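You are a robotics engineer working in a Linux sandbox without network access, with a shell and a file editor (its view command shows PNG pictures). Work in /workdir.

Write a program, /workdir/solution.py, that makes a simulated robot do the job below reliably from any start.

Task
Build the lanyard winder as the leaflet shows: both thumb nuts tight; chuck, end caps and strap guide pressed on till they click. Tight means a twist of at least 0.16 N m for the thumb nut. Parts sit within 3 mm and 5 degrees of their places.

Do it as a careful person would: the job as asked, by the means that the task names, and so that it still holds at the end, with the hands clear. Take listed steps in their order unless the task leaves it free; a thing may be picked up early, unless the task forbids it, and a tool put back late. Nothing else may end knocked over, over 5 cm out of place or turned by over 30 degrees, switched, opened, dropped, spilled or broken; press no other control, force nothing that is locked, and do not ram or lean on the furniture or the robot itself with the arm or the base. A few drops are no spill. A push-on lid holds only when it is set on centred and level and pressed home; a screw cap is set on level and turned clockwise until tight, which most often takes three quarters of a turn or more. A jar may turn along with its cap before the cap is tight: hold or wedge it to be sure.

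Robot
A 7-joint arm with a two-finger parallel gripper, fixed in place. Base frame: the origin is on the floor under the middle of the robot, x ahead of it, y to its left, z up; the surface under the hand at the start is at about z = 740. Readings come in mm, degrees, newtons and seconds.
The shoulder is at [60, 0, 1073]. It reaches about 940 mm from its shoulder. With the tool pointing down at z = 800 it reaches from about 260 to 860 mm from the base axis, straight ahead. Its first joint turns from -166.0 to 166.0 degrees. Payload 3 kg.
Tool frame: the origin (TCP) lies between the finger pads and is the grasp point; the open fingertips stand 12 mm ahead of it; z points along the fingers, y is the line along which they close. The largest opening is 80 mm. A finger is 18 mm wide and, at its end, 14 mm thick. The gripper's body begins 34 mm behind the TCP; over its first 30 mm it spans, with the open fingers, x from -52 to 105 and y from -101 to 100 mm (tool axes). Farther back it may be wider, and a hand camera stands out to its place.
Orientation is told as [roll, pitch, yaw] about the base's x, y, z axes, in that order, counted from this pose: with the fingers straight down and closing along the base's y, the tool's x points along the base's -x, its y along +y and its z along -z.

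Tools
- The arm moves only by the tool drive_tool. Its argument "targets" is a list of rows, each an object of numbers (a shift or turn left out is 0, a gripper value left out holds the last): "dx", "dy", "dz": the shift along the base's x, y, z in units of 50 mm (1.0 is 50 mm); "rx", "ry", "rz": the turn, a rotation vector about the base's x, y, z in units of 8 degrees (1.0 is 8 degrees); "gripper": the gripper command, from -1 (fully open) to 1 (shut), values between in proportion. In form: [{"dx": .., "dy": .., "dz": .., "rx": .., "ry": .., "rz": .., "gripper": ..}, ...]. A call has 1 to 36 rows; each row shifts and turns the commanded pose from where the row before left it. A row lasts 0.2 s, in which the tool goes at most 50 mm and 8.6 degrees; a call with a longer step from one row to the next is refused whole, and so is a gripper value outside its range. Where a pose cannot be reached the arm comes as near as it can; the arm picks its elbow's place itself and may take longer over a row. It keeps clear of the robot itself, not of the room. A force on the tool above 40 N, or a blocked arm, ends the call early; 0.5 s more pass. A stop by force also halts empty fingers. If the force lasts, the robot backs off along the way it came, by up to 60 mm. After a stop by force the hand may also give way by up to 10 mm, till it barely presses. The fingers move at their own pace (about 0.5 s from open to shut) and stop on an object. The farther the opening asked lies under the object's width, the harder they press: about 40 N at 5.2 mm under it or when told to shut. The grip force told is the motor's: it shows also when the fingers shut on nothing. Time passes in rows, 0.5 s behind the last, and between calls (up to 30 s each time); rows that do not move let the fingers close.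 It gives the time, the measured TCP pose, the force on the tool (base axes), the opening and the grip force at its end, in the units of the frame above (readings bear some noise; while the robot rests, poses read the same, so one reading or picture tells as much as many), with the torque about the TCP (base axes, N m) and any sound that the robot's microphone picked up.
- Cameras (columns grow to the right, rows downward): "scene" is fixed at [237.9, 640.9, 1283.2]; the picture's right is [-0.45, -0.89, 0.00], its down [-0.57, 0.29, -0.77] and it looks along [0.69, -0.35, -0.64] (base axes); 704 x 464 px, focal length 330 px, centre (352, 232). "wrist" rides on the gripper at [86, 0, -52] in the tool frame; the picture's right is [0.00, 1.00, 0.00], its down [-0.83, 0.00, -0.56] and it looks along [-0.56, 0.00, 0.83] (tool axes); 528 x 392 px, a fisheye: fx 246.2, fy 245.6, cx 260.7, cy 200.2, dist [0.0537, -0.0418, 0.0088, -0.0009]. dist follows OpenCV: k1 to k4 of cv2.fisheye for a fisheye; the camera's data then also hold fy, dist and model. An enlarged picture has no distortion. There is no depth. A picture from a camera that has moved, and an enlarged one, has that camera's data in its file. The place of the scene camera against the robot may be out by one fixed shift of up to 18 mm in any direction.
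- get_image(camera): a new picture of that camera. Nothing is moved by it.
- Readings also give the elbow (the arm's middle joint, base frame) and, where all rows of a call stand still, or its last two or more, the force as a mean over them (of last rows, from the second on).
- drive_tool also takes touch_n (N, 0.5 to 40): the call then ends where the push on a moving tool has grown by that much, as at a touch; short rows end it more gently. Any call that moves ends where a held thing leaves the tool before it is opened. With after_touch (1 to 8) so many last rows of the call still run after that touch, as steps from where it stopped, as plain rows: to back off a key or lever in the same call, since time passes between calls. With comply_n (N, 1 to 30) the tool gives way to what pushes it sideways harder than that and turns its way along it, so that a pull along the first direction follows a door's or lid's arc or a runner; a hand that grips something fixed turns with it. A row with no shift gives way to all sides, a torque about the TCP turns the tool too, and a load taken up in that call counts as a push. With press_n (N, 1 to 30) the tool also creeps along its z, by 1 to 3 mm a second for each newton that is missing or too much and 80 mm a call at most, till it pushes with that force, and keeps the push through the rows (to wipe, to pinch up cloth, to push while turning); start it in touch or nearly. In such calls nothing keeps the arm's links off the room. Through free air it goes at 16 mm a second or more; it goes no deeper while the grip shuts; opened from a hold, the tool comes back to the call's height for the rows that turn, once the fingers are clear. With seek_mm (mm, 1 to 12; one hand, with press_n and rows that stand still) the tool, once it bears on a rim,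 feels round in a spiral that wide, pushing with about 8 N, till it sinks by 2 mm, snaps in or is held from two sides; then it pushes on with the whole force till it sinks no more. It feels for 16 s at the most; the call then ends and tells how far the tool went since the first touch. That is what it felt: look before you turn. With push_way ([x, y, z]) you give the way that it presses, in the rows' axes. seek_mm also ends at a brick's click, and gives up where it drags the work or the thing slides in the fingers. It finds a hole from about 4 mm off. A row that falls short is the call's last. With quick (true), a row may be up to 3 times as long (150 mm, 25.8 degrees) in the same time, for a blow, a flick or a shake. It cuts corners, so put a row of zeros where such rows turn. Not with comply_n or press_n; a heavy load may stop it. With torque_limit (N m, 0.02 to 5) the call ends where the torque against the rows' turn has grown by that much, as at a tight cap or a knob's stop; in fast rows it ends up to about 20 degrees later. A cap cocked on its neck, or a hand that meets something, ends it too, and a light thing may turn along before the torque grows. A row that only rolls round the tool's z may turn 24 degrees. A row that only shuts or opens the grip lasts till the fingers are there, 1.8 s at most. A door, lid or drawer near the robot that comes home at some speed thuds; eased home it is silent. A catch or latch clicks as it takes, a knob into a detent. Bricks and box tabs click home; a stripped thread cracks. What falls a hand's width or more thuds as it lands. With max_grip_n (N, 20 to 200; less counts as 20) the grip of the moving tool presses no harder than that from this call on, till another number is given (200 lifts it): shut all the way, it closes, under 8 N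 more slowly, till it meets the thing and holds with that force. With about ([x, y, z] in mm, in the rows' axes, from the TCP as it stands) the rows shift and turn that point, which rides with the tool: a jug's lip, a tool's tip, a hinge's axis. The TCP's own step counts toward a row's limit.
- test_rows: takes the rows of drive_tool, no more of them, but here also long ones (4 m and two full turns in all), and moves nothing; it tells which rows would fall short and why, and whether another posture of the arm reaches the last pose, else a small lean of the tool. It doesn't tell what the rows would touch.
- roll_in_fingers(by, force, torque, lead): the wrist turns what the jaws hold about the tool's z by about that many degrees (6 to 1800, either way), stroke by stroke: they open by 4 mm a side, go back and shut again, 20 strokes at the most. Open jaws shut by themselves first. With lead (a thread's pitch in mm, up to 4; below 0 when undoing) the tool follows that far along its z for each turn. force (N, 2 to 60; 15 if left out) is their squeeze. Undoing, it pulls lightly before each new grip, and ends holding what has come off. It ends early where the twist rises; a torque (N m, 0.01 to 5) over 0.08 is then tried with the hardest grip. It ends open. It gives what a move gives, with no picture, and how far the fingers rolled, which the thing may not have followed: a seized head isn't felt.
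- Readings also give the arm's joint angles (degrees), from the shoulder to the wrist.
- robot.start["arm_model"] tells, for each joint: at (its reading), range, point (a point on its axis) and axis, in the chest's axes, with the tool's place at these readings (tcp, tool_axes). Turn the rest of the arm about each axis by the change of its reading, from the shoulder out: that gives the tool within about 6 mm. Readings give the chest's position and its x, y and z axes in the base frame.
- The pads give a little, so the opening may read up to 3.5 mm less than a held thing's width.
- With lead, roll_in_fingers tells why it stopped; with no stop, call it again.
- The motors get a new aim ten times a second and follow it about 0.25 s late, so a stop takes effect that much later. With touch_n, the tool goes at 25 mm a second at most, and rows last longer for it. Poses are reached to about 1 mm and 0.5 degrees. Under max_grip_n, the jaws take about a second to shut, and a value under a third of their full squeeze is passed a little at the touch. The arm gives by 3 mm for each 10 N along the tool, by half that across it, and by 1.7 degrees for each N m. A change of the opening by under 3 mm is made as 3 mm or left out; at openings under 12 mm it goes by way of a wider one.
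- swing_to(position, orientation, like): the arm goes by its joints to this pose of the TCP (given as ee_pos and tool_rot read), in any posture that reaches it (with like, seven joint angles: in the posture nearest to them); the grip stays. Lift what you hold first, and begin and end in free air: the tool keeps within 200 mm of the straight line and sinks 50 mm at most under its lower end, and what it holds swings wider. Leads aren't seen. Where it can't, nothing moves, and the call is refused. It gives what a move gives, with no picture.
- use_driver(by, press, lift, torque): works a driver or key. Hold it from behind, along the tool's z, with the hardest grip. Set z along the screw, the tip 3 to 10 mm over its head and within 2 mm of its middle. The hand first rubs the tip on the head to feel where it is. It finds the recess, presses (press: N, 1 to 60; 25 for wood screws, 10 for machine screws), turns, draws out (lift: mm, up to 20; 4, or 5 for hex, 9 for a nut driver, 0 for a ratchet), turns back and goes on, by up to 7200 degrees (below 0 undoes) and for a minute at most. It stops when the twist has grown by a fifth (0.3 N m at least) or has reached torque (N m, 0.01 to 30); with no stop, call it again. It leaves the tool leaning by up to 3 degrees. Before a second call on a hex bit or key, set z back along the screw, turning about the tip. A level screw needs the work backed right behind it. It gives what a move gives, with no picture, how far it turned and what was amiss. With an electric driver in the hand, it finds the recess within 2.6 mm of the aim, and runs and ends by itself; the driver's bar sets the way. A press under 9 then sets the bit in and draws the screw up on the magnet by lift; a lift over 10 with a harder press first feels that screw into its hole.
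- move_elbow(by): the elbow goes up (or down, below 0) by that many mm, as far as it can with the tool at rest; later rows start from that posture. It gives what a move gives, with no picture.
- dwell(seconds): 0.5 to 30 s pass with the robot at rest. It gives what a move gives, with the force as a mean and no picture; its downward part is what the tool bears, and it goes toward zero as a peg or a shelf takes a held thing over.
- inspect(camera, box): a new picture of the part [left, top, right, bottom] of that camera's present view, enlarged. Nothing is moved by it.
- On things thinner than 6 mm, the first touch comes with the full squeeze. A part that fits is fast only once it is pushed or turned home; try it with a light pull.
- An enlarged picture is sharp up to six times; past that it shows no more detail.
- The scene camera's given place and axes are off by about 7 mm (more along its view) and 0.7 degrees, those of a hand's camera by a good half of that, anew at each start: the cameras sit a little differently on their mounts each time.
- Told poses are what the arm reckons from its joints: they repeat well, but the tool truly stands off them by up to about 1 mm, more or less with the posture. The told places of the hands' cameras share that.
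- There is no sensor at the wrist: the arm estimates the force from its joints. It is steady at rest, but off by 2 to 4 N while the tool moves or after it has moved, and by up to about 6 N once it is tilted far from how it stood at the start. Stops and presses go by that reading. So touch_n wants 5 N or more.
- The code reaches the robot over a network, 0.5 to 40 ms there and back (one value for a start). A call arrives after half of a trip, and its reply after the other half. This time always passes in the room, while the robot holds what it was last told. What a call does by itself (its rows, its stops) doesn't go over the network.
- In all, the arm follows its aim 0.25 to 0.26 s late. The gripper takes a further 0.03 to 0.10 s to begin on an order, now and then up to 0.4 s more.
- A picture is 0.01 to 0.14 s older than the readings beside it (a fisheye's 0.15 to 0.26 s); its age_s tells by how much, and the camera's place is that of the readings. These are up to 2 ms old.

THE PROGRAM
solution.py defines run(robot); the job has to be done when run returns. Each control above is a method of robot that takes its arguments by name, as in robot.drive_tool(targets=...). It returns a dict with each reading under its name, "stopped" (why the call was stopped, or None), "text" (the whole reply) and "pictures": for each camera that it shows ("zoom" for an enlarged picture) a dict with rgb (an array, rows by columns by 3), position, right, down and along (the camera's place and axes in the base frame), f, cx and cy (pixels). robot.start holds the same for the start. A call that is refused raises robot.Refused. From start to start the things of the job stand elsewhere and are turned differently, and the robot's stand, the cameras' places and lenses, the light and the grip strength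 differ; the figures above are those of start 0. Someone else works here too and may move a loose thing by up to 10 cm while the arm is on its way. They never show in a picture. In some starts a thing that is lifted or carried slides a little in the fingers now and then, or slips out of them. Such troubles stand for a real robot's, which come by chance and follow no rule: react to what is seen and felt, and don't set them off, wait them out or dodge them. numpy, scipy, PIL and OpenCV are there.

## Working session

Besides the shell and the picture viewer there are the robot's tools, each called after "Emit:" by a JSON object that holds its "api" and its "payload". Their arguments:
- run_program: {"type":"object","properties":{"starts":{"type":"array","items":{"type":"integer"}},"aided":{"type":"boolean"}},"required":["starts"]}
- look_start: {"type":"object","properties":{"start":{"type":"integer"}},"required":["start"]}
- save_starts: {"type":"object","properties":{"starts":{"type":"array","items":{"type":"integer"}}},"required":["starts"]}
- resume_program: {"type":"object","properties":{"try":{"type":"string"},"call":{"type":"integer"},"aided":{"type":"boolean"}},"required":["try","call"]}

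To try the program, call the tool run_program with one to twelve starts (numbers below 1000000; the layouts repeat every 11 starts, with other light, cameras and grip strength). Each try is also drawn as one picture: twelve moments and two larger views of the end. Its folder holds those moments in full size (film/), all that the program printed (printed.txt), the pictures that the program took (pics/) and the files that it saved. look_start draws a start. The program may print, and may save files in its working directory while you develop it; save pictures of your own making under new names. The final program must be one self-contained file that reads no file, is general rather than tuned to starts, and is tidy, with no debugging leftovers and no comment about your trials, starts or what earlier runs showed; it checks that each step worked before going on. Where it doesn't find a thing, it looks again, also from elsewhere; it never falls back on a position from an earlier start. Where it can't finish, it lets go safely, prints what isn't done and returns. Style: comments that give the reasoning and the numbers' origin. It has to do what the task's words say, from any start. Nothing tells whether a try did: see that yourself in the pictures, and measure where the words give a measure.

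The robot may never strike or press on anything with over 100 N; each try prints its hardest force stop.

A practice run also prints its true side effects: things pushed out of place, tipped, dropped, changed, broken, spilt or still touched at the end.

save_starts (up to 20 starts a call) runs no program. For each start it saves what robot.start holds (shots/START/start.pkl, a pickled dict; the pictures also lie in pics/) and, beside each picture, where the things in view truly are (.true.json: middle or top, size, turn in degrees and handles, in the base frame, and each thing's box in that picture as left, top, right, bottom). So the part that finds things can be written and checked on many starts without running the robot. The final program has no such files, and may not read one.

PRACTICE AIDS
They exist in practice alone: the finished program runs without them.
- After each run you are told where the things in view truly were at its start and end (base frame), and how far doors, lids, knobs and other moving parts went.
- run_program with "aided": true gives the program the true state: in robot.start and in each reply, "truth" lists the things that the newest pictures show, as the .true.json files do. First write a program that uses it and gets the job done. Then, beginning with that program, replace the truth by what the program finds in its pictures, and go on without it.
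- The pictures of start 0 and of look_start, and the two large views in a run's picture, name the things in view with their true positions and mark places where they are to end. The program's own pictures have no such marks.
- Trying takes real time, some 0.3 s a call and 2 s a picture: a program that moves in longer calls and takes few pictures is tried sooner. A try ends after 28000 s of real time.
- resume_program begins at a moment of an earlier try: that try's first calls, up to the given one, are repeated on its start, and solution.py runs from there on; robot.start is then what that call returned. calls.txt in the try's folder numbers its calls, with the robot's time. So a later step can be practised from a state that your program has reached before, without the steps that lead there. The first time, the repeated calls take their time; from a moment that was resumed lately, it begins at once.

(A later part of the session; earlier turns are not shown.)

```bash
cd /workdir && wc -l src/*.py dev/*.py && cat build.sh
```

```text
    81 src/10_head.py
   191 src/20_shapes.py
   176 src/30_vision.py
   158 src/40_scene.py
   197 src/50_finding.py
   109 src/60_arm.py
   295 src/70_plans.py
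   283 src/80_job.py
    15 dev/e1.py
    15 dev/e2.py
    22 dev/e3.py
    18 dev/e4.py
    33 dev/e5.py
    42 dev/e6.py
    37 dev/lib.py
    25 dev/m1.py
    21 dev/m1b.py
    16 dev/m2.py
    36 dev/m3.py
    96 dev/meas.py
    13 dev/mont.py
     9 dev/sv.py
    21 dev/t1.py
    17 dev/t2.py
    20 dev/t3.py
    21 dev/t4.py
    19 dev/t5.py
    20 dev/t6.py
    32 dev/t7.py
    14 dev/t8.py
    62 dev/xlib.py
  2114 total
#!/bin/bash
cd /workdir; cat src/*.py "$@" > solution.py; python3 -m py_compile solution.py && wc -l solution.py
```

```bash
cd /workdir && cat src/10_head.py src/20_shapes.py
```

```text
"""Builds the lanyard winder as its leaflet shows."""
import itertools
import math

import cv2
import numpy as np
from scipy.ndimage import map_coordinates
from scipy.spatial.distance import cdist
from scipy.spatial.transform import Rotation

TABLE = 740.0

# ---------------------------------------------------------------- poses
# A pose is a 4 x 4 matrix, in mm. Angles are in degrees throughout.


def shift(x=0.0, y=0.0, z=0.0):
    pose = np.eye(4)
    pose[:3, 3] = x, y, z
    return pose


def turn(x=0.0, y=0.0, z=0.0):
    """The pose that turns by this rotation vector."""
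    pose = np.eye(4)
    pose[:3, :3] = cv2.Rodrigues(np.radians([x, y, z]).astype(float))[0]
    return pose


def inverse(pose):
    out = np.eye(4)
    out[:3, :3] = pose[:3, :3].T
    out[:3, 3] = -pose[:3, :3].T @ pose[:3, 3]
    return out


def apply(pose, points):
    return np.asarray(points, float) @ pose[:3, :3].T + pose[:3, 3]


def rotation_vector(pose):
    return Rotation.from_matrix(pose[:3, :3]).as_rotvec(degrees=True)


def difference(start, goal):
    """The shift and the rotation vector, in base axes, that lead from one pose to another."""
    return goal[:3, 3] - start[:3, 3], rotation_vector(goal @ inverse(start))


def between(start, goal, share):
    step, spin = difference(start, goal)
    pose = turn(*spin * share) @ start
    pose[:3, 3] = start[:3, 3] + step * share
    return pose


def moved_to(pose, point):
    out = pose.copy()
    out[:3, 3] = point
    return out


def heading(vector):
    return math.degrees(math.atan2(vector[1], vector[0]))


def wrap(angle, period=360.0):
    return (angle + period / 2) % period - period / 2


def tilt_of(pose):
    return math.degrees(math.acos(np.clip(pose[2, 2], -1, 1)))


DOWN = np.diag([-1.0, 1.0, -1.0, 1.0])


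def tool_pose(point, yaw, lean=0.0):
    """Fingers down at yaw, then leant about their closing line; a lean above 0 lifts the camera."""
    return shift(*point) @ turn(z=yaw) @ turn(y=lean) @ DOWN


# ---------------------------------------------------------------- shapes
# All sizes were measured on enlarged pictures of the kit, from several sides.


def line(a, b, spacing):
    """Points along a straight edge and its direction at each."""
    length = np.linalg.norm(b - a)
    count = int(np.clip(length / spacing, 2, 40))
    return a + np.outer((np.arange(count) + 0.5) / count, b - a), np.tile((b - a) / length, (count, 1))


class Solid:
    """A turned body, or with `longer` a block, given by (height, radius or half width) pairs.

    `longer` is how much more a block's half length along y is than its half width. `mouth` is the
    radius of a hole in the top face and `socket` that of one in the bottom face. The rims at the
    `soft` entries are too rounded or hidden to be looked for.
    """

    def __init__(self, profile, at=(0, 0), longer=None, mouth=0.0, socket=0.0, soft=()):
        self.z, self.r = np.array(profile, float).T
        self.at = np.array([at[0], at[1], 0.0])
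        self.longer, self.mouth, self.socket, self.soft = longer, mouth, socket, soft

    def across(self, points):
        x, y = points[..., 0] - self.at[0], points[..., 1] - self.at[1]
        if self.longer is None:
            return np.hypot(x, y)
        return np.maximum(abs(x), abs(y) - self.longer)

    def contains(self, points, skin=0.15):
        z = points[..., 2]
        radius = np.interp(z, self.z + np.arange(len(self.z)) * 1e-6, self.r)
        return (z > self.z[0] + skin) & (z < self.z[-1] - skin) & (self.across(points) < radius - skin)

    def rim(self, z, r, count):
        if self.longer is None:
            a = np.arange(count) * 2 * np.pi / count
            return np.c_[r * np.cos(a), r * np.sin(a), np.full(count, z)] + self.at
        return np.array([[i * r, j * (r + self.longer), z] for i, j in ((1, 1), (-1, 1), (-1, -1), (1, -1))]) + self.at

    def hull(self):
        return np.vstack([self.rim(z, r, 24) for z, r in zip(self.z, self.r)])

    def cloud(self):
        """Points on its surface, at most 10 mm apart, to keep the hand away from."""
        levels = [(z, r) for z, r in zip(self.z, self.r)]
        levels += [(z, np.interp(z, self.z, self.r)) for z in np.arange(self.z[0] + 10, self.z[-1] - 4, 10)]
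        rims = [self.rim(z, r, int(8 + r)) for z, r in levels]
        if self.longer is not None:
            rims += [line(rim[j - 1], rim[j], 8)[0] for rim in rims for j in range(4)]
        return np.vstack(rims)

    def edges(self, eye, spacing):
        """Points and directions along the rims and, as seen from `eye`, the flanks."""
        pieces = [(np.zeros((0, 3)), np.zeros((0, 3)))]

        def circle(z, r):
            ring = self.rim(z, r, int(np.clip(6.3 * r / spacing, 12, 90)))
            return ring, np.cross([0, 0, 1 / r], ring - self.at)

        for i, (z, r) in enumerate(zip(self.z, self.r)):
            flank = i > 0 and z - self.z[i - 1] > 1.9 and r == self.r[i - 1]
            if self.longer is None:
                if i not in self.soft:
                    pieces.append(circle(z, r))
                sight = eye - self.at
                if flank and np.hypot(*sight[:2]) > r:
                    spread = math.acos(r / np.hypot(*sight[:2]))
                    for a in math.atan2(sight[1], sight[0]) + np.array([-spread, spread]):
                        foot = self.at + [r * math.cos(a), r * math.sin(a), self.z[i - 1]]
                        pieces.append(line(foot, foot + [0, 0, z - self.z[i - 1]], spacing))
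            else:
                corners = self.rim(z, r, 4)
                for j in range(4):
                    if i not in self.soft:
                        pieces.append(line(corners[j], corners[j - 1], spacing))
                    if flank:
                        pieces.append(line(corners[j], corners[j] - [0, 0, z - self.z[i - 1]], spacing))
        pieces += [circle(z, r) for z, r in ((self.z[-1], self.mouth), (self.z[0], self.socket)) if r]
        return np.vstack([p[0] for p in pieces]), np.vstack([p[1] for p in pieces])


class Lines:
    """Straight edges, given by their ends, that hide nothing."""

    def __init__(self, ends):
        self.ends = np.array(ends, float)
        self.at = self.ends.mean((0, 1))

    def contains(self, points):
        return np.zeros(points.shape[:-1], bool)

    def edges(self, eye, spacing):
        pieces = [line(a, b, spacing) for a, b in self.ends]
        return np.vstack([p[0] for p in pieces]), np.vstack([p[1] for p in pieces])


class Teeth(Lines):
    """A gear's teeth, 10 mm high, the first along x. Each has a ridge, eaves 3 mm lower and a narrow tip."""

    def __init__(self, count, root, tip):
        tooth = np.array([[(root, 0, 10), (tip, 0, 10)], [(tip, 0, 1), (tip, 0, 9)],
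                          [(root, 2.3, 7), (tip, 0.6, 8)], [(root, -2.3, 7), (tip, -0.6, 8)]])
        super().__init__(np.vstack([apply(turn(z=360 * k / count), tooth) for k in range(count)]))
        self.count = count

    def hull(self):
        return self.ends[1::4].reshape(-1, 3)

    def cloud(self):
        return self.ends[:, 1]


# The base plate's frame: x along it from the crank's end, y toward the leaflet, z up from the table.
PLATE_HALF = (174.5, 64.5)
PLATE_TOP = 14.0
GEAR_POSTS = [(-110.4, 0.0), (-31.8, 0.0), (13.9, 0.0)]
ROLLER_POSTS = [(77.0, -30.0), (101.0, 28.0), (125.0, -30.0)]
GUIDE_POST = (152.9, 28.0)
PLATE = (
    [Solid([(0, PLATE_HALF[0]), (PLATE_TOP, PLATE_HALF[0])], longer=PLATE_HALF[1] - PLATE_HALF[0], soft=(0,))]
    + [Solid([(14, 6), (48.3, 6), (49.5, 4), (60.8, 4), (61.8, 3)], at, soft=(0, 2, 3)) for at in GEAR_POSTS[:2]]
    + [Solid([(14, 6), (47, 6), (49, 4)], GEAR_POSTS[2], soft=(0,))]
    + [Solid([(14, 7), (71.5, 7), (72, 4), (108.8, 4), (110, 2.85)], at, soft=(0, 2)) for at in ROLLER_POSTS]
    + [Solid([(14, 7.8), (60, 7.8), (60, 5), (67.8, 5), (70, 3.6)], GUIDE_POST, longer=0, soft=(0,))])

PLATE_CLOUD = np.vstack([solid.cloud() for solid in PLATE[1:]] + [
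    [(x, y, PLATE_TOP) for x in np.linspace(-175, 175, 36) for y in np.linspace(-65, 65, 14)]])

# The leaflet's frame: x along its lower edge from the middle, y toward its back. It is 420 x 300 mm,
# leans back by 28.6 degrees on a foot as deep as it leans, and is ruled into 4 x 3 fields.
LEAFLET_FACE = shift(z=2) @ turn(x=-28.6)
LEAFLET_RULES = Lines(apply(
    LEAFLET_FACE, [[(x, 0, 6), (x, 0, 270)] for x in (-210, -202, -101, 0, 101, 202, 210)]
    + [[(-202, 0, z), (202, 0, z)] for z in (-1, 7, 95, 183, 271)]))
LEAFLET_CLOUD = np.vstack([
    apply(LEAFLET_FACE, [(x, 3, z) for x in np.linspace(-208, 208, 43) for z in np.linspace(0, 300, 31)]),
    [(x, y, -1) for x in (-208, 208) for y in np.linspace(5, 165, 17)]])
TABLE_END = Lines([[(0, -280, 0), (0, 0, 0)], [(0, 0, 0), (0, 280, 0)]])


class Kind:
    """A kind of part. Its frame has z up along its axis from its foot, as it sits on the winder.

    `tint` is its colour against the table's (see `Sighting`) and `light` the range of its top's
    lightness. `period` is the turn about z after which it looks the same (0 if round), `lying` the
    tilt at which it rests on its side; `either_way` tells that it has no top and bottom.
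    """

    def __init__(self, name, solids, tint, light=(-9, 9), teeth=None, period=0.0, lying=90.0, either_way=False):
        self.name, self.solids, self.teeth, self.tint, self.light = name, solids, teeth, np.array(tint), light
        self.period, self.lying, self.either_way = period, lying, either_way
        self.hulls = [shape.hull() for shape in solids + [teeth] * bool(teeth)]
        self.cloud = np.vstack([shape.cloud() for shape in solids + [teeth] * bool(teeth)])
        self.hull = np.vstack(self.hulls)
        self.height = self.hull[:, 2].max()
        self.radius = np.hypot(*self.hull[:, :2].T).max()
        self.middle = np.array([0, 0, self.height / 2])

    def resting(self, place, yaw, tilt=0.0):
        """Its pose with its middle straight over `place`, a point of the surface that bears it."""
        pose = turn(z=yaw) @ turn(y=tilt) @ shift(*-self.middle)
        return shift(*place) @ shift(z=-apply(pose, self.hull)[:, 2].min()) @ pose


def wheel(root, *spigot):
    return Solid([(0, root), (10, root), (10, 12.9), (24, 12.9), *spigot], mouth=6.3, socket=6.3, soft=(0,))


GREY = (-0.085, 0.17)
HANDLE = Solid([(10, 4.8), (17, 4.8), (20, 6.2), (48, 6.2), (50, 4.2)], (-43, 0), soft=(1, 2, 3))
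BUSH = Kind('brass bush', [Solid([(0, 11), (11, 11)], mouth=7.0, socket=7.0)], (0.11, -0.55), either_way=True)
CRANK = Kind('crank wheel', [wheel(50.2), HANDLE], (0.45, -0.34), teeth=Teeth(36, 50.2, 56.5), period=360, lying=None)
WHITE = Kind('white gear', [wheel(20.3)], (-0.065, 0.12), (0.0, 9), Teeth(16, 20.3, 26.5), 360 / 16, lying=134)
BLUE = Kind('blue gear', [wheel(17.4, (24, 8.8), (32, 8.8))], (-0.37, 0.56), teeth=Teeth(14, 17.4, 23.5),
            period=360 / 14, lying=124)
NUT = Kind('thumb nut', [Solid([(0, 11), (3, 11), (3, 14.75), (15, 14.75)], mouth=5.1, socket=5.1, soft=(1,))],
           GREY, (-9, -0.35))
CHUCK = Kind('chuck', [Solid([(0, 13), (21, 13)], socket=9.5), Solid([(21, 6.5), (42, 6.5)], longer=28.5)],
             (0.08, -0.95), period=180, lying=108)
ROLLER = Kind('roller', [Solid([(0, 13.5), (2.5, 13.5), (2.5, 11), (25.5, 11), (25.5, 13.5), (28, 13.5)],
                               mouth=5.2, socket=5.2)], GREY, (-0.4, 0.2), either_way=True)
CAP = Kind('end cap', [Solid([(0, 8), (12, 8), (14, 6)], socket=4.8)], (0.66, 0.04))
GUIDE = Kind('strap guide', [Solid([(0, 10), (15, 10)], longer=0)] + [
    Solid([(15, 3.4), (42, 3.4)], (6.2 * i, 6.2 * j), longer=0, soft=(0,)) for i in (-1, 1) for j in (-1, 1)],
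    (-0.71, 0.17), period=90)
KINDS = [CRANK, CHUCK, WHITE, BLUE, GUIDE, ROLLER, NUT, BUSH, CAP]
```

```bash
cd /workdir && cat src/30_vision.py src/40_scene.py
```

```text
# ---------------------------------------------------------------- fitting shapes to pictures

# Where the readings put the hand's camera in the tool frame (columns: right, down, along).
TOLD_MOUNT = np.array([[0, -0.8271, -0.5621, 86.7], [1, 0, 0, 0], [0, -0.5621, 0.8271, -53.0], [0, 0, 0, 1]])


class View:
    """One picture of the hand's camera, with the tool's pose at that moment."""

    def __init__(self, picture, mount, opening):
        axes = np.array([picture['right'], picture['down'], picture['along']], float).T
        told = shift(*picture['position'])
        told[:3, :3] = Rotation.from_matrix(axes).as_matrix()
        self.tool = told @ inverse(TOLD_MOUNT)
        self.camera = self.tool @ mount
        self.opening = opening
        self.rgb = picture['rgb']
        self.focal = np.array([picture['f'], picture.get('fy', picture['f'])])
        self.centre = np.array([picture['cx'], picture['cy']])
        self.fisheye = picture.get('dist') if picture.get('model') == 'fisheye' else None
        # The square root evens out the grain between light and dark areas.
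        self.tone = cv2.GaussianBlur(np.sqrt(self.rgb.astype(np.float32) + 8) * 16, (0, 0), 0.8)
        self.fields = {}

    def pixels(self, local):
        """Where points given in the camera's frame appear."""
        if self.fisheye is None:
            return local[..., :2] / np.maximum(local[..., 2:], 1e-6) * self.focal + self.centre
        off = np.maximum(np.linalg.norm(local[..., :2], axis=-1, keepdims=True), 1e-9)
        angle = np.arctan2(off, local[..., 2:])
        bent = angle * (1 + sum(k * angle ** (2 * i + 2) for i, k in enumerate(self.fisheye)))
        return local[..., :2] / off * bent * self.focal + self.centre

    def project(self, points):
        return self.pixels(apply(inverse(self.camera), points))

    def inside(self, pixels, border=4):
        return np.all((pixels > border) & (pixels < np.array(self.rgb.shape[1::-1]) - border), axis=-1)

    def edge_field(self, blur):
        """Each pixel's edge direction as a doubled angle; its length nears 1 on any clear edge."""
        if blur not in self.fields:
            gx, gy = (cv2.Sobel(self.tone, cv2.CV_32F, *d, scale=0.125) for d in ((1, 0), (0, 1)))
            xx, yy, xy = (gx * gx).sum(2), (gy * gy).sum(2), (gx * gy).sum(2)
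            field = np.dstack([xx - yy, 2 * xy]) / (xx + yy + 6.0)[..., None]
            self.fields[blur] = cv2.GaussianBlur(field, (0, 0), blur) if blur else field
        return self.fields[blur]

    def find_edges(self, pixels, normals, reach):
        """For each pixel the nearest clear edge along its normal, and how far to trust it."""
        steps = np.arange(-reach - 1, reach + 1.01, 0.5)
        track = pixels[:, None] + normals[:, None] * steps[None, :, None] - 0.5
        tones = np.stack([map_coordinates(self.tone[..., c], [track[..., 1], track[..., 0]], order=1, mode='nearest')
                          for c in range(3)], -1)
        slope = np.linalg.norm(tones[:, 2:] - tones[:, :-2], axis=2)
        mid, steps = slope[:, 1:-1], steps[2:-2]
        merit = np.minimum(mid, 12) * (mid >= slope[:, 2:]) * (mid >= slope[:, :-2]) * np.exp(-(steps / reach) ** 2)
        best, row = merit.argmax(1), np.arange(len(pixels))
        before, peak, after = (slope[row, best + k] for k in range(3))
        offset = steps[best] + np.clip(0.25 * (before - after) / np.minimum(before - 2 * peak + after, -1e-6), -1, 1)
        return pixels + normals * offset[:, None], np.minimum(peak / 8, 1) * (peak > 2.5) * (merit[row, best] > 0)


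def finger_solids(opening):
    """The two fingers in the tool frame: pad and tip, then the part that widens toward the body."""
    return [Solid([(low, 9.5), (high, 9.5)], (0, side * (opening / 2 + inner + thick / 2)), longer=thick / 2 - 9.5)
            for side in (-1, 1) for low, high, inner, thick in ((-7, 12.2, 0, 15), (-20, -7, 8, 16), (-40, -20, 10, 18))]


class Outline:
    """The edges of a shape that a view shows, given the shape's pose and what may hide it."""

    def __init__(self, view, solids, pose, others=(), spacing=5.0):
        self.view = view
        eye = apply(inverse(pose), view.camera[:3, 3])
        millimetres = np.linalg.norm(eye - solids[0].at) / view.focal[0]
        parts = [solid.edges(eye, spacing * millimetres) for solid in solids]
        points, ways = (np.vstack([part[k] for part in parts]) for k in (0, 1))
        keep = view.inside(view.project(apply(pose, points)))
        points, ways = points[keep], ways[keep]
        sight = eye - points
        length = np.linalg.norm(sight, axis=1, keepdims=True)
        reach = np.minimum(np.r_[np.geomspace(0.3, 12, 16), np.arange(15, 330, 4)], length)
        rays = points[:, None] + (sight / length)[:, None] * reach[..., None]
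        seen = np.ones(len(points), bool)
        for group, place in [(solids, pose), (finger_solids(view.opening), view.tool), *others]:
            local = apply(inverse(place) @ pose, rays)
            for solid in group:
                seen[seen] = ~solid.contains(local[seen]).any(1)
        self.points, self.ways = points[seen], ways[seen]

    def trace(self, to_camera):
        """Pixels and normals of the edges under one pose in the camera's frame, or under many."""
        spin, place = np.swapaxes(to_camera[..., :3, :3], -1, -2), to_camera[..., None, :3, 3]
        pixels = self.view.pixels(self.points @ spin + place)
        along = self.view.pixels((self.points + 0.1 * self.ways) @ spin + place) - pixels
        along /= np.linalg.norm(along, axis=-1, keepdims=True) + 1e-12
        return pixels, np.stack([-along[..., 1], along[..., 0]], -1)

    def agreement(self, poses, blur=0.0):
        """How well the picture's edges run along the shape's: about 0 by chance, 1 at best."""
        field, scores = self.view.edge_field(blur), []
        if not len(self.points):
            return np.zeros(len(poses))
        for first in range(0, len(poses), 500):
            pixels, normals = self.trace(inverse(self.view.camera) @ np.array(poses[first:first + 500]))
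            u = np.clip(pixels[..., 0].astype(int), 0, field.shape[1] - 1)
            v = np.clip(pixels[..., 1].astype(int), 0, field.shape[0] - 1)
            nx, ny, found = normals[..., 0], normals[..., 1], field[v, u]
            scores.append(((found[..., 0] * (nx * nx - ny * ny) + found[..., 1] * 2 * nx * ny)
                           * self.view.inside(pixels, 1)).mean(1))
        return np.concatenate(scores)


def fit_edges(outlines_at, to_camera, spread, reaches):
    """Robust least squares of edge distances over some unknowns that start at 0.

    `outlines_at(x)` gives the outlines and `to_camera(x)` their poses in their cameras' frames;
    `spread` is how far each unknown is expected to be from 0, `reaches` the search widths in pixels.
    """
    spread = np.array(spread, float)
    x = np.zeros(len(spread))
    for round_, reach in enumerate(reaches):
        if round_ % 3 == 0:
            outlines = outlines_at(x)
        found = []
        for outline, pose in zip(outlines, to_camera(x)):
            pixels, normals = outline.trace(pose)
            found.append((normals, *outline.view.find_edges(pixels, normals, reach)))

        def misses(values):
            return np.concatenate([((o.trace(pose)[0] - edge) * normals).sum(1)
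                                   for o, pose, (normals, edge, _) in zip(outlines, to_camera(values), found)])

        miss, trust = misses(x), np.concatenate([f[2] for f in found])
        slopes = np.array([(misses(x + 0.01 * unit) - miss) / 0.01 for unit in np.eye(len(x))]).T
        step = np.zeros(len(x))
        for _ in range(6):
            # Neighbouring edge points err together, so each counts as 2 pixels uncertain.
            weight = trust / 4 / (1 + ((miss + slopes @ step) / (reach / 4)) ** 2)
            step = -np.linalg.solve(slopes.T @ (slopes * weight[:, None]) + np.diag(spread ** -2),
                                    slopes.T @ (weight * miss) + x / spread ** 2)
        x = x + step
    return x


def nudged(pose, x, pivot=(0, 0, 0), axes=np.eye(4)):
    """A pose shifted by x[:3] and turned by x[3:] about its point `pivot`, both along `axes`."""
    frame = moved_to(axes, apply(pose, pivot))
    return frame @ shift(*x[:3]) @ turn(*x[3:]) @ inverse(frame) @ pose


def fit_pose(views, solids, pose, spread, others=(), pivot=(0, 0, 0), axes=np.eye(4), reaches=(8, 6, 4, 3, 2.5)):
    """The pose near `pose` at which the shape's edges lie on the pictures', and their agreement."""
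    def at(x):
        return nudged(pose, x, pivot, axes)

    def outlines_at(x):
        return [Outline(view, solids, at(x), others) for view in views]

    best = fit_edges(outlines_at, lambda x: [inverse(view.camera) @ at(x) for view in views],
                     np.maximum(spread, 1e-4), reaches)
    return at(best), float(np.mean([o.agreement([at(best)])[0] for o in outlines_at(best)]))


def search_pose(view, solids, pose, ranges, others=(), pivot=(0, 0, 0), axes=np.eye(4), blur=2.0):
    """The best pose on a grid, and its score; `ranges` gives (half width, step) for each unknown to search."""
    grids = [np.arange(-round(r[0] / r[1]), round(r[0] / r[1]) + 1) * r[1] if r else [0.0] for r in ranges]
    turned = np.array([nudged(pose, (0, 0, 0, *spin), pivot, axes) for spin in itertools.product(*grids[3:])])
    steps = np.array(list(itertools.product(*grids[:3]))) @ axes[:3, :3].T
    poses = np.repeat(turned, len(steps), 0)
    poses[:, :3, 3] += np.tile(steps, (len(turned), 1))
    scores = Outline(view, solids, pose, others, spacing=9.0).agreement(poses, blur)
    return poses[scores.argmax()], scores.max()

# ---------------------------------------------------------------- the arm's body

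# Link lengths read off robot.start['arm_model']: shoulder to elbow, elbow to wrist, the wrist's offset
# from the tool's axis and that point's height over the TCP. The forearm's axis passes 12.1 degrees
# outside the elbow.
UPPER_ARM, FOREARM, WRIST_OFFSET, TOOL_LENGTH, FOREARM_SKEW = 326.6, 392.8, 88.0, 207.0, math.radians(12.1)

# The hand as boxes (x, y and z ranges in the tool frame), from the sizes given and from pictures of it: its
# body in three steps, the flange and the plug beside it, the block on its back, the camera and its bracket.
HAND = np.array([[(-21, 21), (-101, 101), (-60, -34)], [(-27, 27), (-103, 103), (-80, -60)],
                 [(-33, 33), (-104, 104), (-104, -80)], [(-46, 46), (-46, 46), (-160, -98)],
                 [(-24, 24), (40, 116), (-140, -70)], [(-52, -20), (-19, 19), (-78, -44)],
                 [(72, 110), (-18, 18), (-88, -48)], [(30, 92), (-8, 8), (-118, -70)]], float)


def unit(vectors):
    return vectors / np.maximum(np.linalg.norm(vectors, axis=-1, keepdims=True), 1e-9)


def dot(a, b):
    return (a * b).sum(-1)


class Posture:
    """How the arm stands, with its elbow up, for each of some tool poses."""

    def __init__(self, poses, shoulder):
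        across, closing, way, tcp = (poses[:, :3, k] for k in range(4))
        up = np.array([0, 0, 1.0])
        knuckle = tcp - TOOL_LENGTH * way
        offset = unit(knuckle - shoulder - way * dot(knuckle - shoulder, way)[:, None])
        # The wrist's offset lies in one plane with the forearm, which in turn depends on the wrist.
        for _ in range(14):
            wrist = knuckle - WRIST_OFFSET * offset
            span = np.linalg.norm(wrist - shoulder, axis=1)
            out = unit((wrist - shoulder) * [1, 1, 0])
            cosine = (FOREARM ** 2 + span ** 2 - UPPER_ARM ** 2) / (2 * FOREARM * span)
            slope = np.arcsin((shoulder[2] - wrist[:, 2]) / span) + np.arccos(np.clip(cosine, -1, 1))
            forearm = out * np.cos(slope + FOREARM_SKEW)[:, None] - up * np.sin(slope + FOREARM_SKEW)[:, None]
            offset = unit(offset + 0.7 * (forearm - way * dot(forearm, way)[:, None]))
        self.elbow = wrist - FOREARM * (out * np.cos(slope)[:, None] - up * np.sin(slope)[:, None])
        left, hinge = np.cross(up, out), np.cross(way, offset)
        self.last_joint = wrap(np.degrees(np.arctan2(dot(offset, closing), -dot(offset, across))) + 45) - 45
        bend = np.degrees(np.arctan2(dot(forearm, offset), dot(forearm, way)))
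        roll = np.degrees(np.arccos(np.clip(dot(-hinge, left), -1, 1)))
        # With the wrist nearly straight, or rolled past its side, the arm's control flips the forearm over.
        self.easy = ((span < UPPER_ARM + FOREARM - 4) & (span > 260) & (bend > 14) & (bend < 160)
                     & (roll < 95) & (abs(self.last_joint + 45) < 154))
        self.strain = (abs(self.last_joint + 20) / 40 + roll / 30 + np.maximum(45 - bend, 0) / 5
                       + np.maximum(span - 680, 0) / 7)
        # Balls round the wrist, the forearm (which bulges to the left) and the elbow.
        balls = [(knuckle + 35 * way, 56), (knuckle - 35 * way, 58), (wrist, 66), (wrist - 70 * hinge, 66),
                 (self.elbow + 60 * left, 85), (self.elbow - 60 * left, 85)]
        balls += [(wrist - 60 * hinge - 90 * forearm, 62), (wrist - 40 * hinge - 180 * forearm, 70),
                  (wrist - 270 * forearm, 75)]
        self.centres = np.stack([ball[0] for ball in balls], 1)
        self.radii = np.array([ball[1] for ball in balls], float)


def box_corners(boxes):
    return np.array([list(itertools.product(*box)) for box in boxes])


HAND_CORNERS = box_corners(HAND)


def hand_boxes(opening, narrowest=None):
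    """The two pads, the rest of the fingers and the hand, for all openings from `narrowest` on."""
    inner, outer = (opening if narrowest is None else narrowest) / 2, opening / 2
    fingers = [[(-9, 9), sorted((side * (inner + back), side * (outer + thick))), heights]
               for heights, back, thick in (((-7, 12.2), 0, 14.5), ((-16, -7), 6, 21), ((-34, -16), 10, 28))
               for side in (-1, 1)]
    return np.concatenate([fingers, HAND])


# ---------------------------------------------------------------- what stands where


class Part:
    def __init__(self, kind, pose, score=0.0):
        self.kind, self.score = kind, score
        self.put(pose)

    def put(self, pose):
        self.pose, self.middle, self.upright = pose, apply(pose, self.kind.middle), tilt_of(pose) < 20
        heights = apply(pose, self.kind.hull)[:, 2]
        self.bottom, self.top = heights.min(), heights.max()


class Scene:
    """What has been seen so far: the plate, the leaflet, the table's two ends and the parts."""

    def __init__(self, shoulder):
        self.shoulder = shoulder
        self.plate = self.leaflet = self.tint = None
        self.ends, self.mounted, self.loose = [], [], []

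    @property
    def table(self):
        return self.plate[2, 3]

    def within_ends(self, points):
        """How far points are from the nearer end of the table."""
        return np.min([(end[:3, 3] - points) @ end[:3, 0] for end in self.ends], 0)

    def off_plate(self, points):
        return (abs(apply(inverse(self.plate), points)[..., :2]) - PLATE_HALF).max(-1)

    def surface_under(self, point):
        return np.array([point[0], point[1], self.table + PLATE_TOP * (self.off_plate(point) < 0)])

    def screens(self, point, without=None):
        """The shapes near a point that may hide something there."""
        shapes = [(part.kind.solids, part.pose) for part in self.mounted + self.loose
                  if part is not without and np.linalg.norm(part.middle - point) < 100 + part.kind.radius]
        return shapes + [(PLATE, self.plate)] * bool(self.off_plate(point) < 120)

    def obstacles(self, without=None):
        """Points to keep clear of, and their thickness, leaving out the part or post that is aimed at."""
        clouds = [apply(self.plate, PLATE_CLOUD)]
        clouds += [apply(part.pose, part.kind.cloud) for part in self.mounted + self.loose if part is not without]
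        points = np.vstack(clouds)
        if isinstance(without, tuple):
            points = points[np.linalg.norm(apply(inverse(self.plate), points)[:, :2] - without, axis=1) > 16]
        elif without is not None and without.kind is CRANK:
            points = np.vstack([points, apply(without.pose, HANDLE.cloud())])
        # The leaflet's points are 10 mm apart and 3 mm behind its face, and count as 5.5 mm thick.
        return (np.vstack([points, apply(self.leaflet, LEAFLET_CLOUD)]),
                np.r_[np.zeros(len(points)), np.full(len(LEAFLET_CLOUD), 5.5)])

    def clearance(self, poses, boxes, without=None, enough=25.0):
        """For each tool pose the least gap that hand and arm leave, up to `enough`; -99 if it is awkward."""
        poses = np.asarray(poses)
        posture = Posture(poses, self.shoulder)
        points, thickness = self.obstacles(without)
        middles, halves = boxes.mean(2), np.ptp(boxes, axis=2) / 2
        corners = box_corners(boxes)
        low, high = boxes[..., 0].min(0) - enough - 10, boxes[..., 1].max(0) + enough + 10
        gaps = np.full(len(poses), -99.0)
        for i in np.flatnonzero(posture.easy):
            hand, balls = apply(poses[i], corners), posture.centres[i]
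            # A wall may stand at either end of the table, and its foot is found to about 10 mm.
            # The pads' height over the table is set with each grasp, so they are left out here.
            gap = min(enough, hand[2:, :, 2].min() - self.table, self.within_ends(hand).min() - 10,
                      (np.minimum(balls[:, 2] - self.table, self.within_ends(balls) - 10) - posture.radii).min())
            if gap > 0:
                local = apply(inverse(poses[i]), points)
                near = np.all((local > low) & (local < high), 1)
                if near.any():
                    beyond = np.maximum(abs(local[near, None] - middles) - halves, 0)
                    gap = min(gap, (np.sqrt(dot(beyond, beyond).min(1)) - thickness[near]).min())
                high_up = points[:, 2] > (balls[:, 2] - posture.radii).min() - enough
                if high_up.any():
                    gap = min(gap, (cdist(points[high_up], balls) - posture.radii - thickness[high_up, None]).min())
            gaps[i] = gap
        return gaps
```

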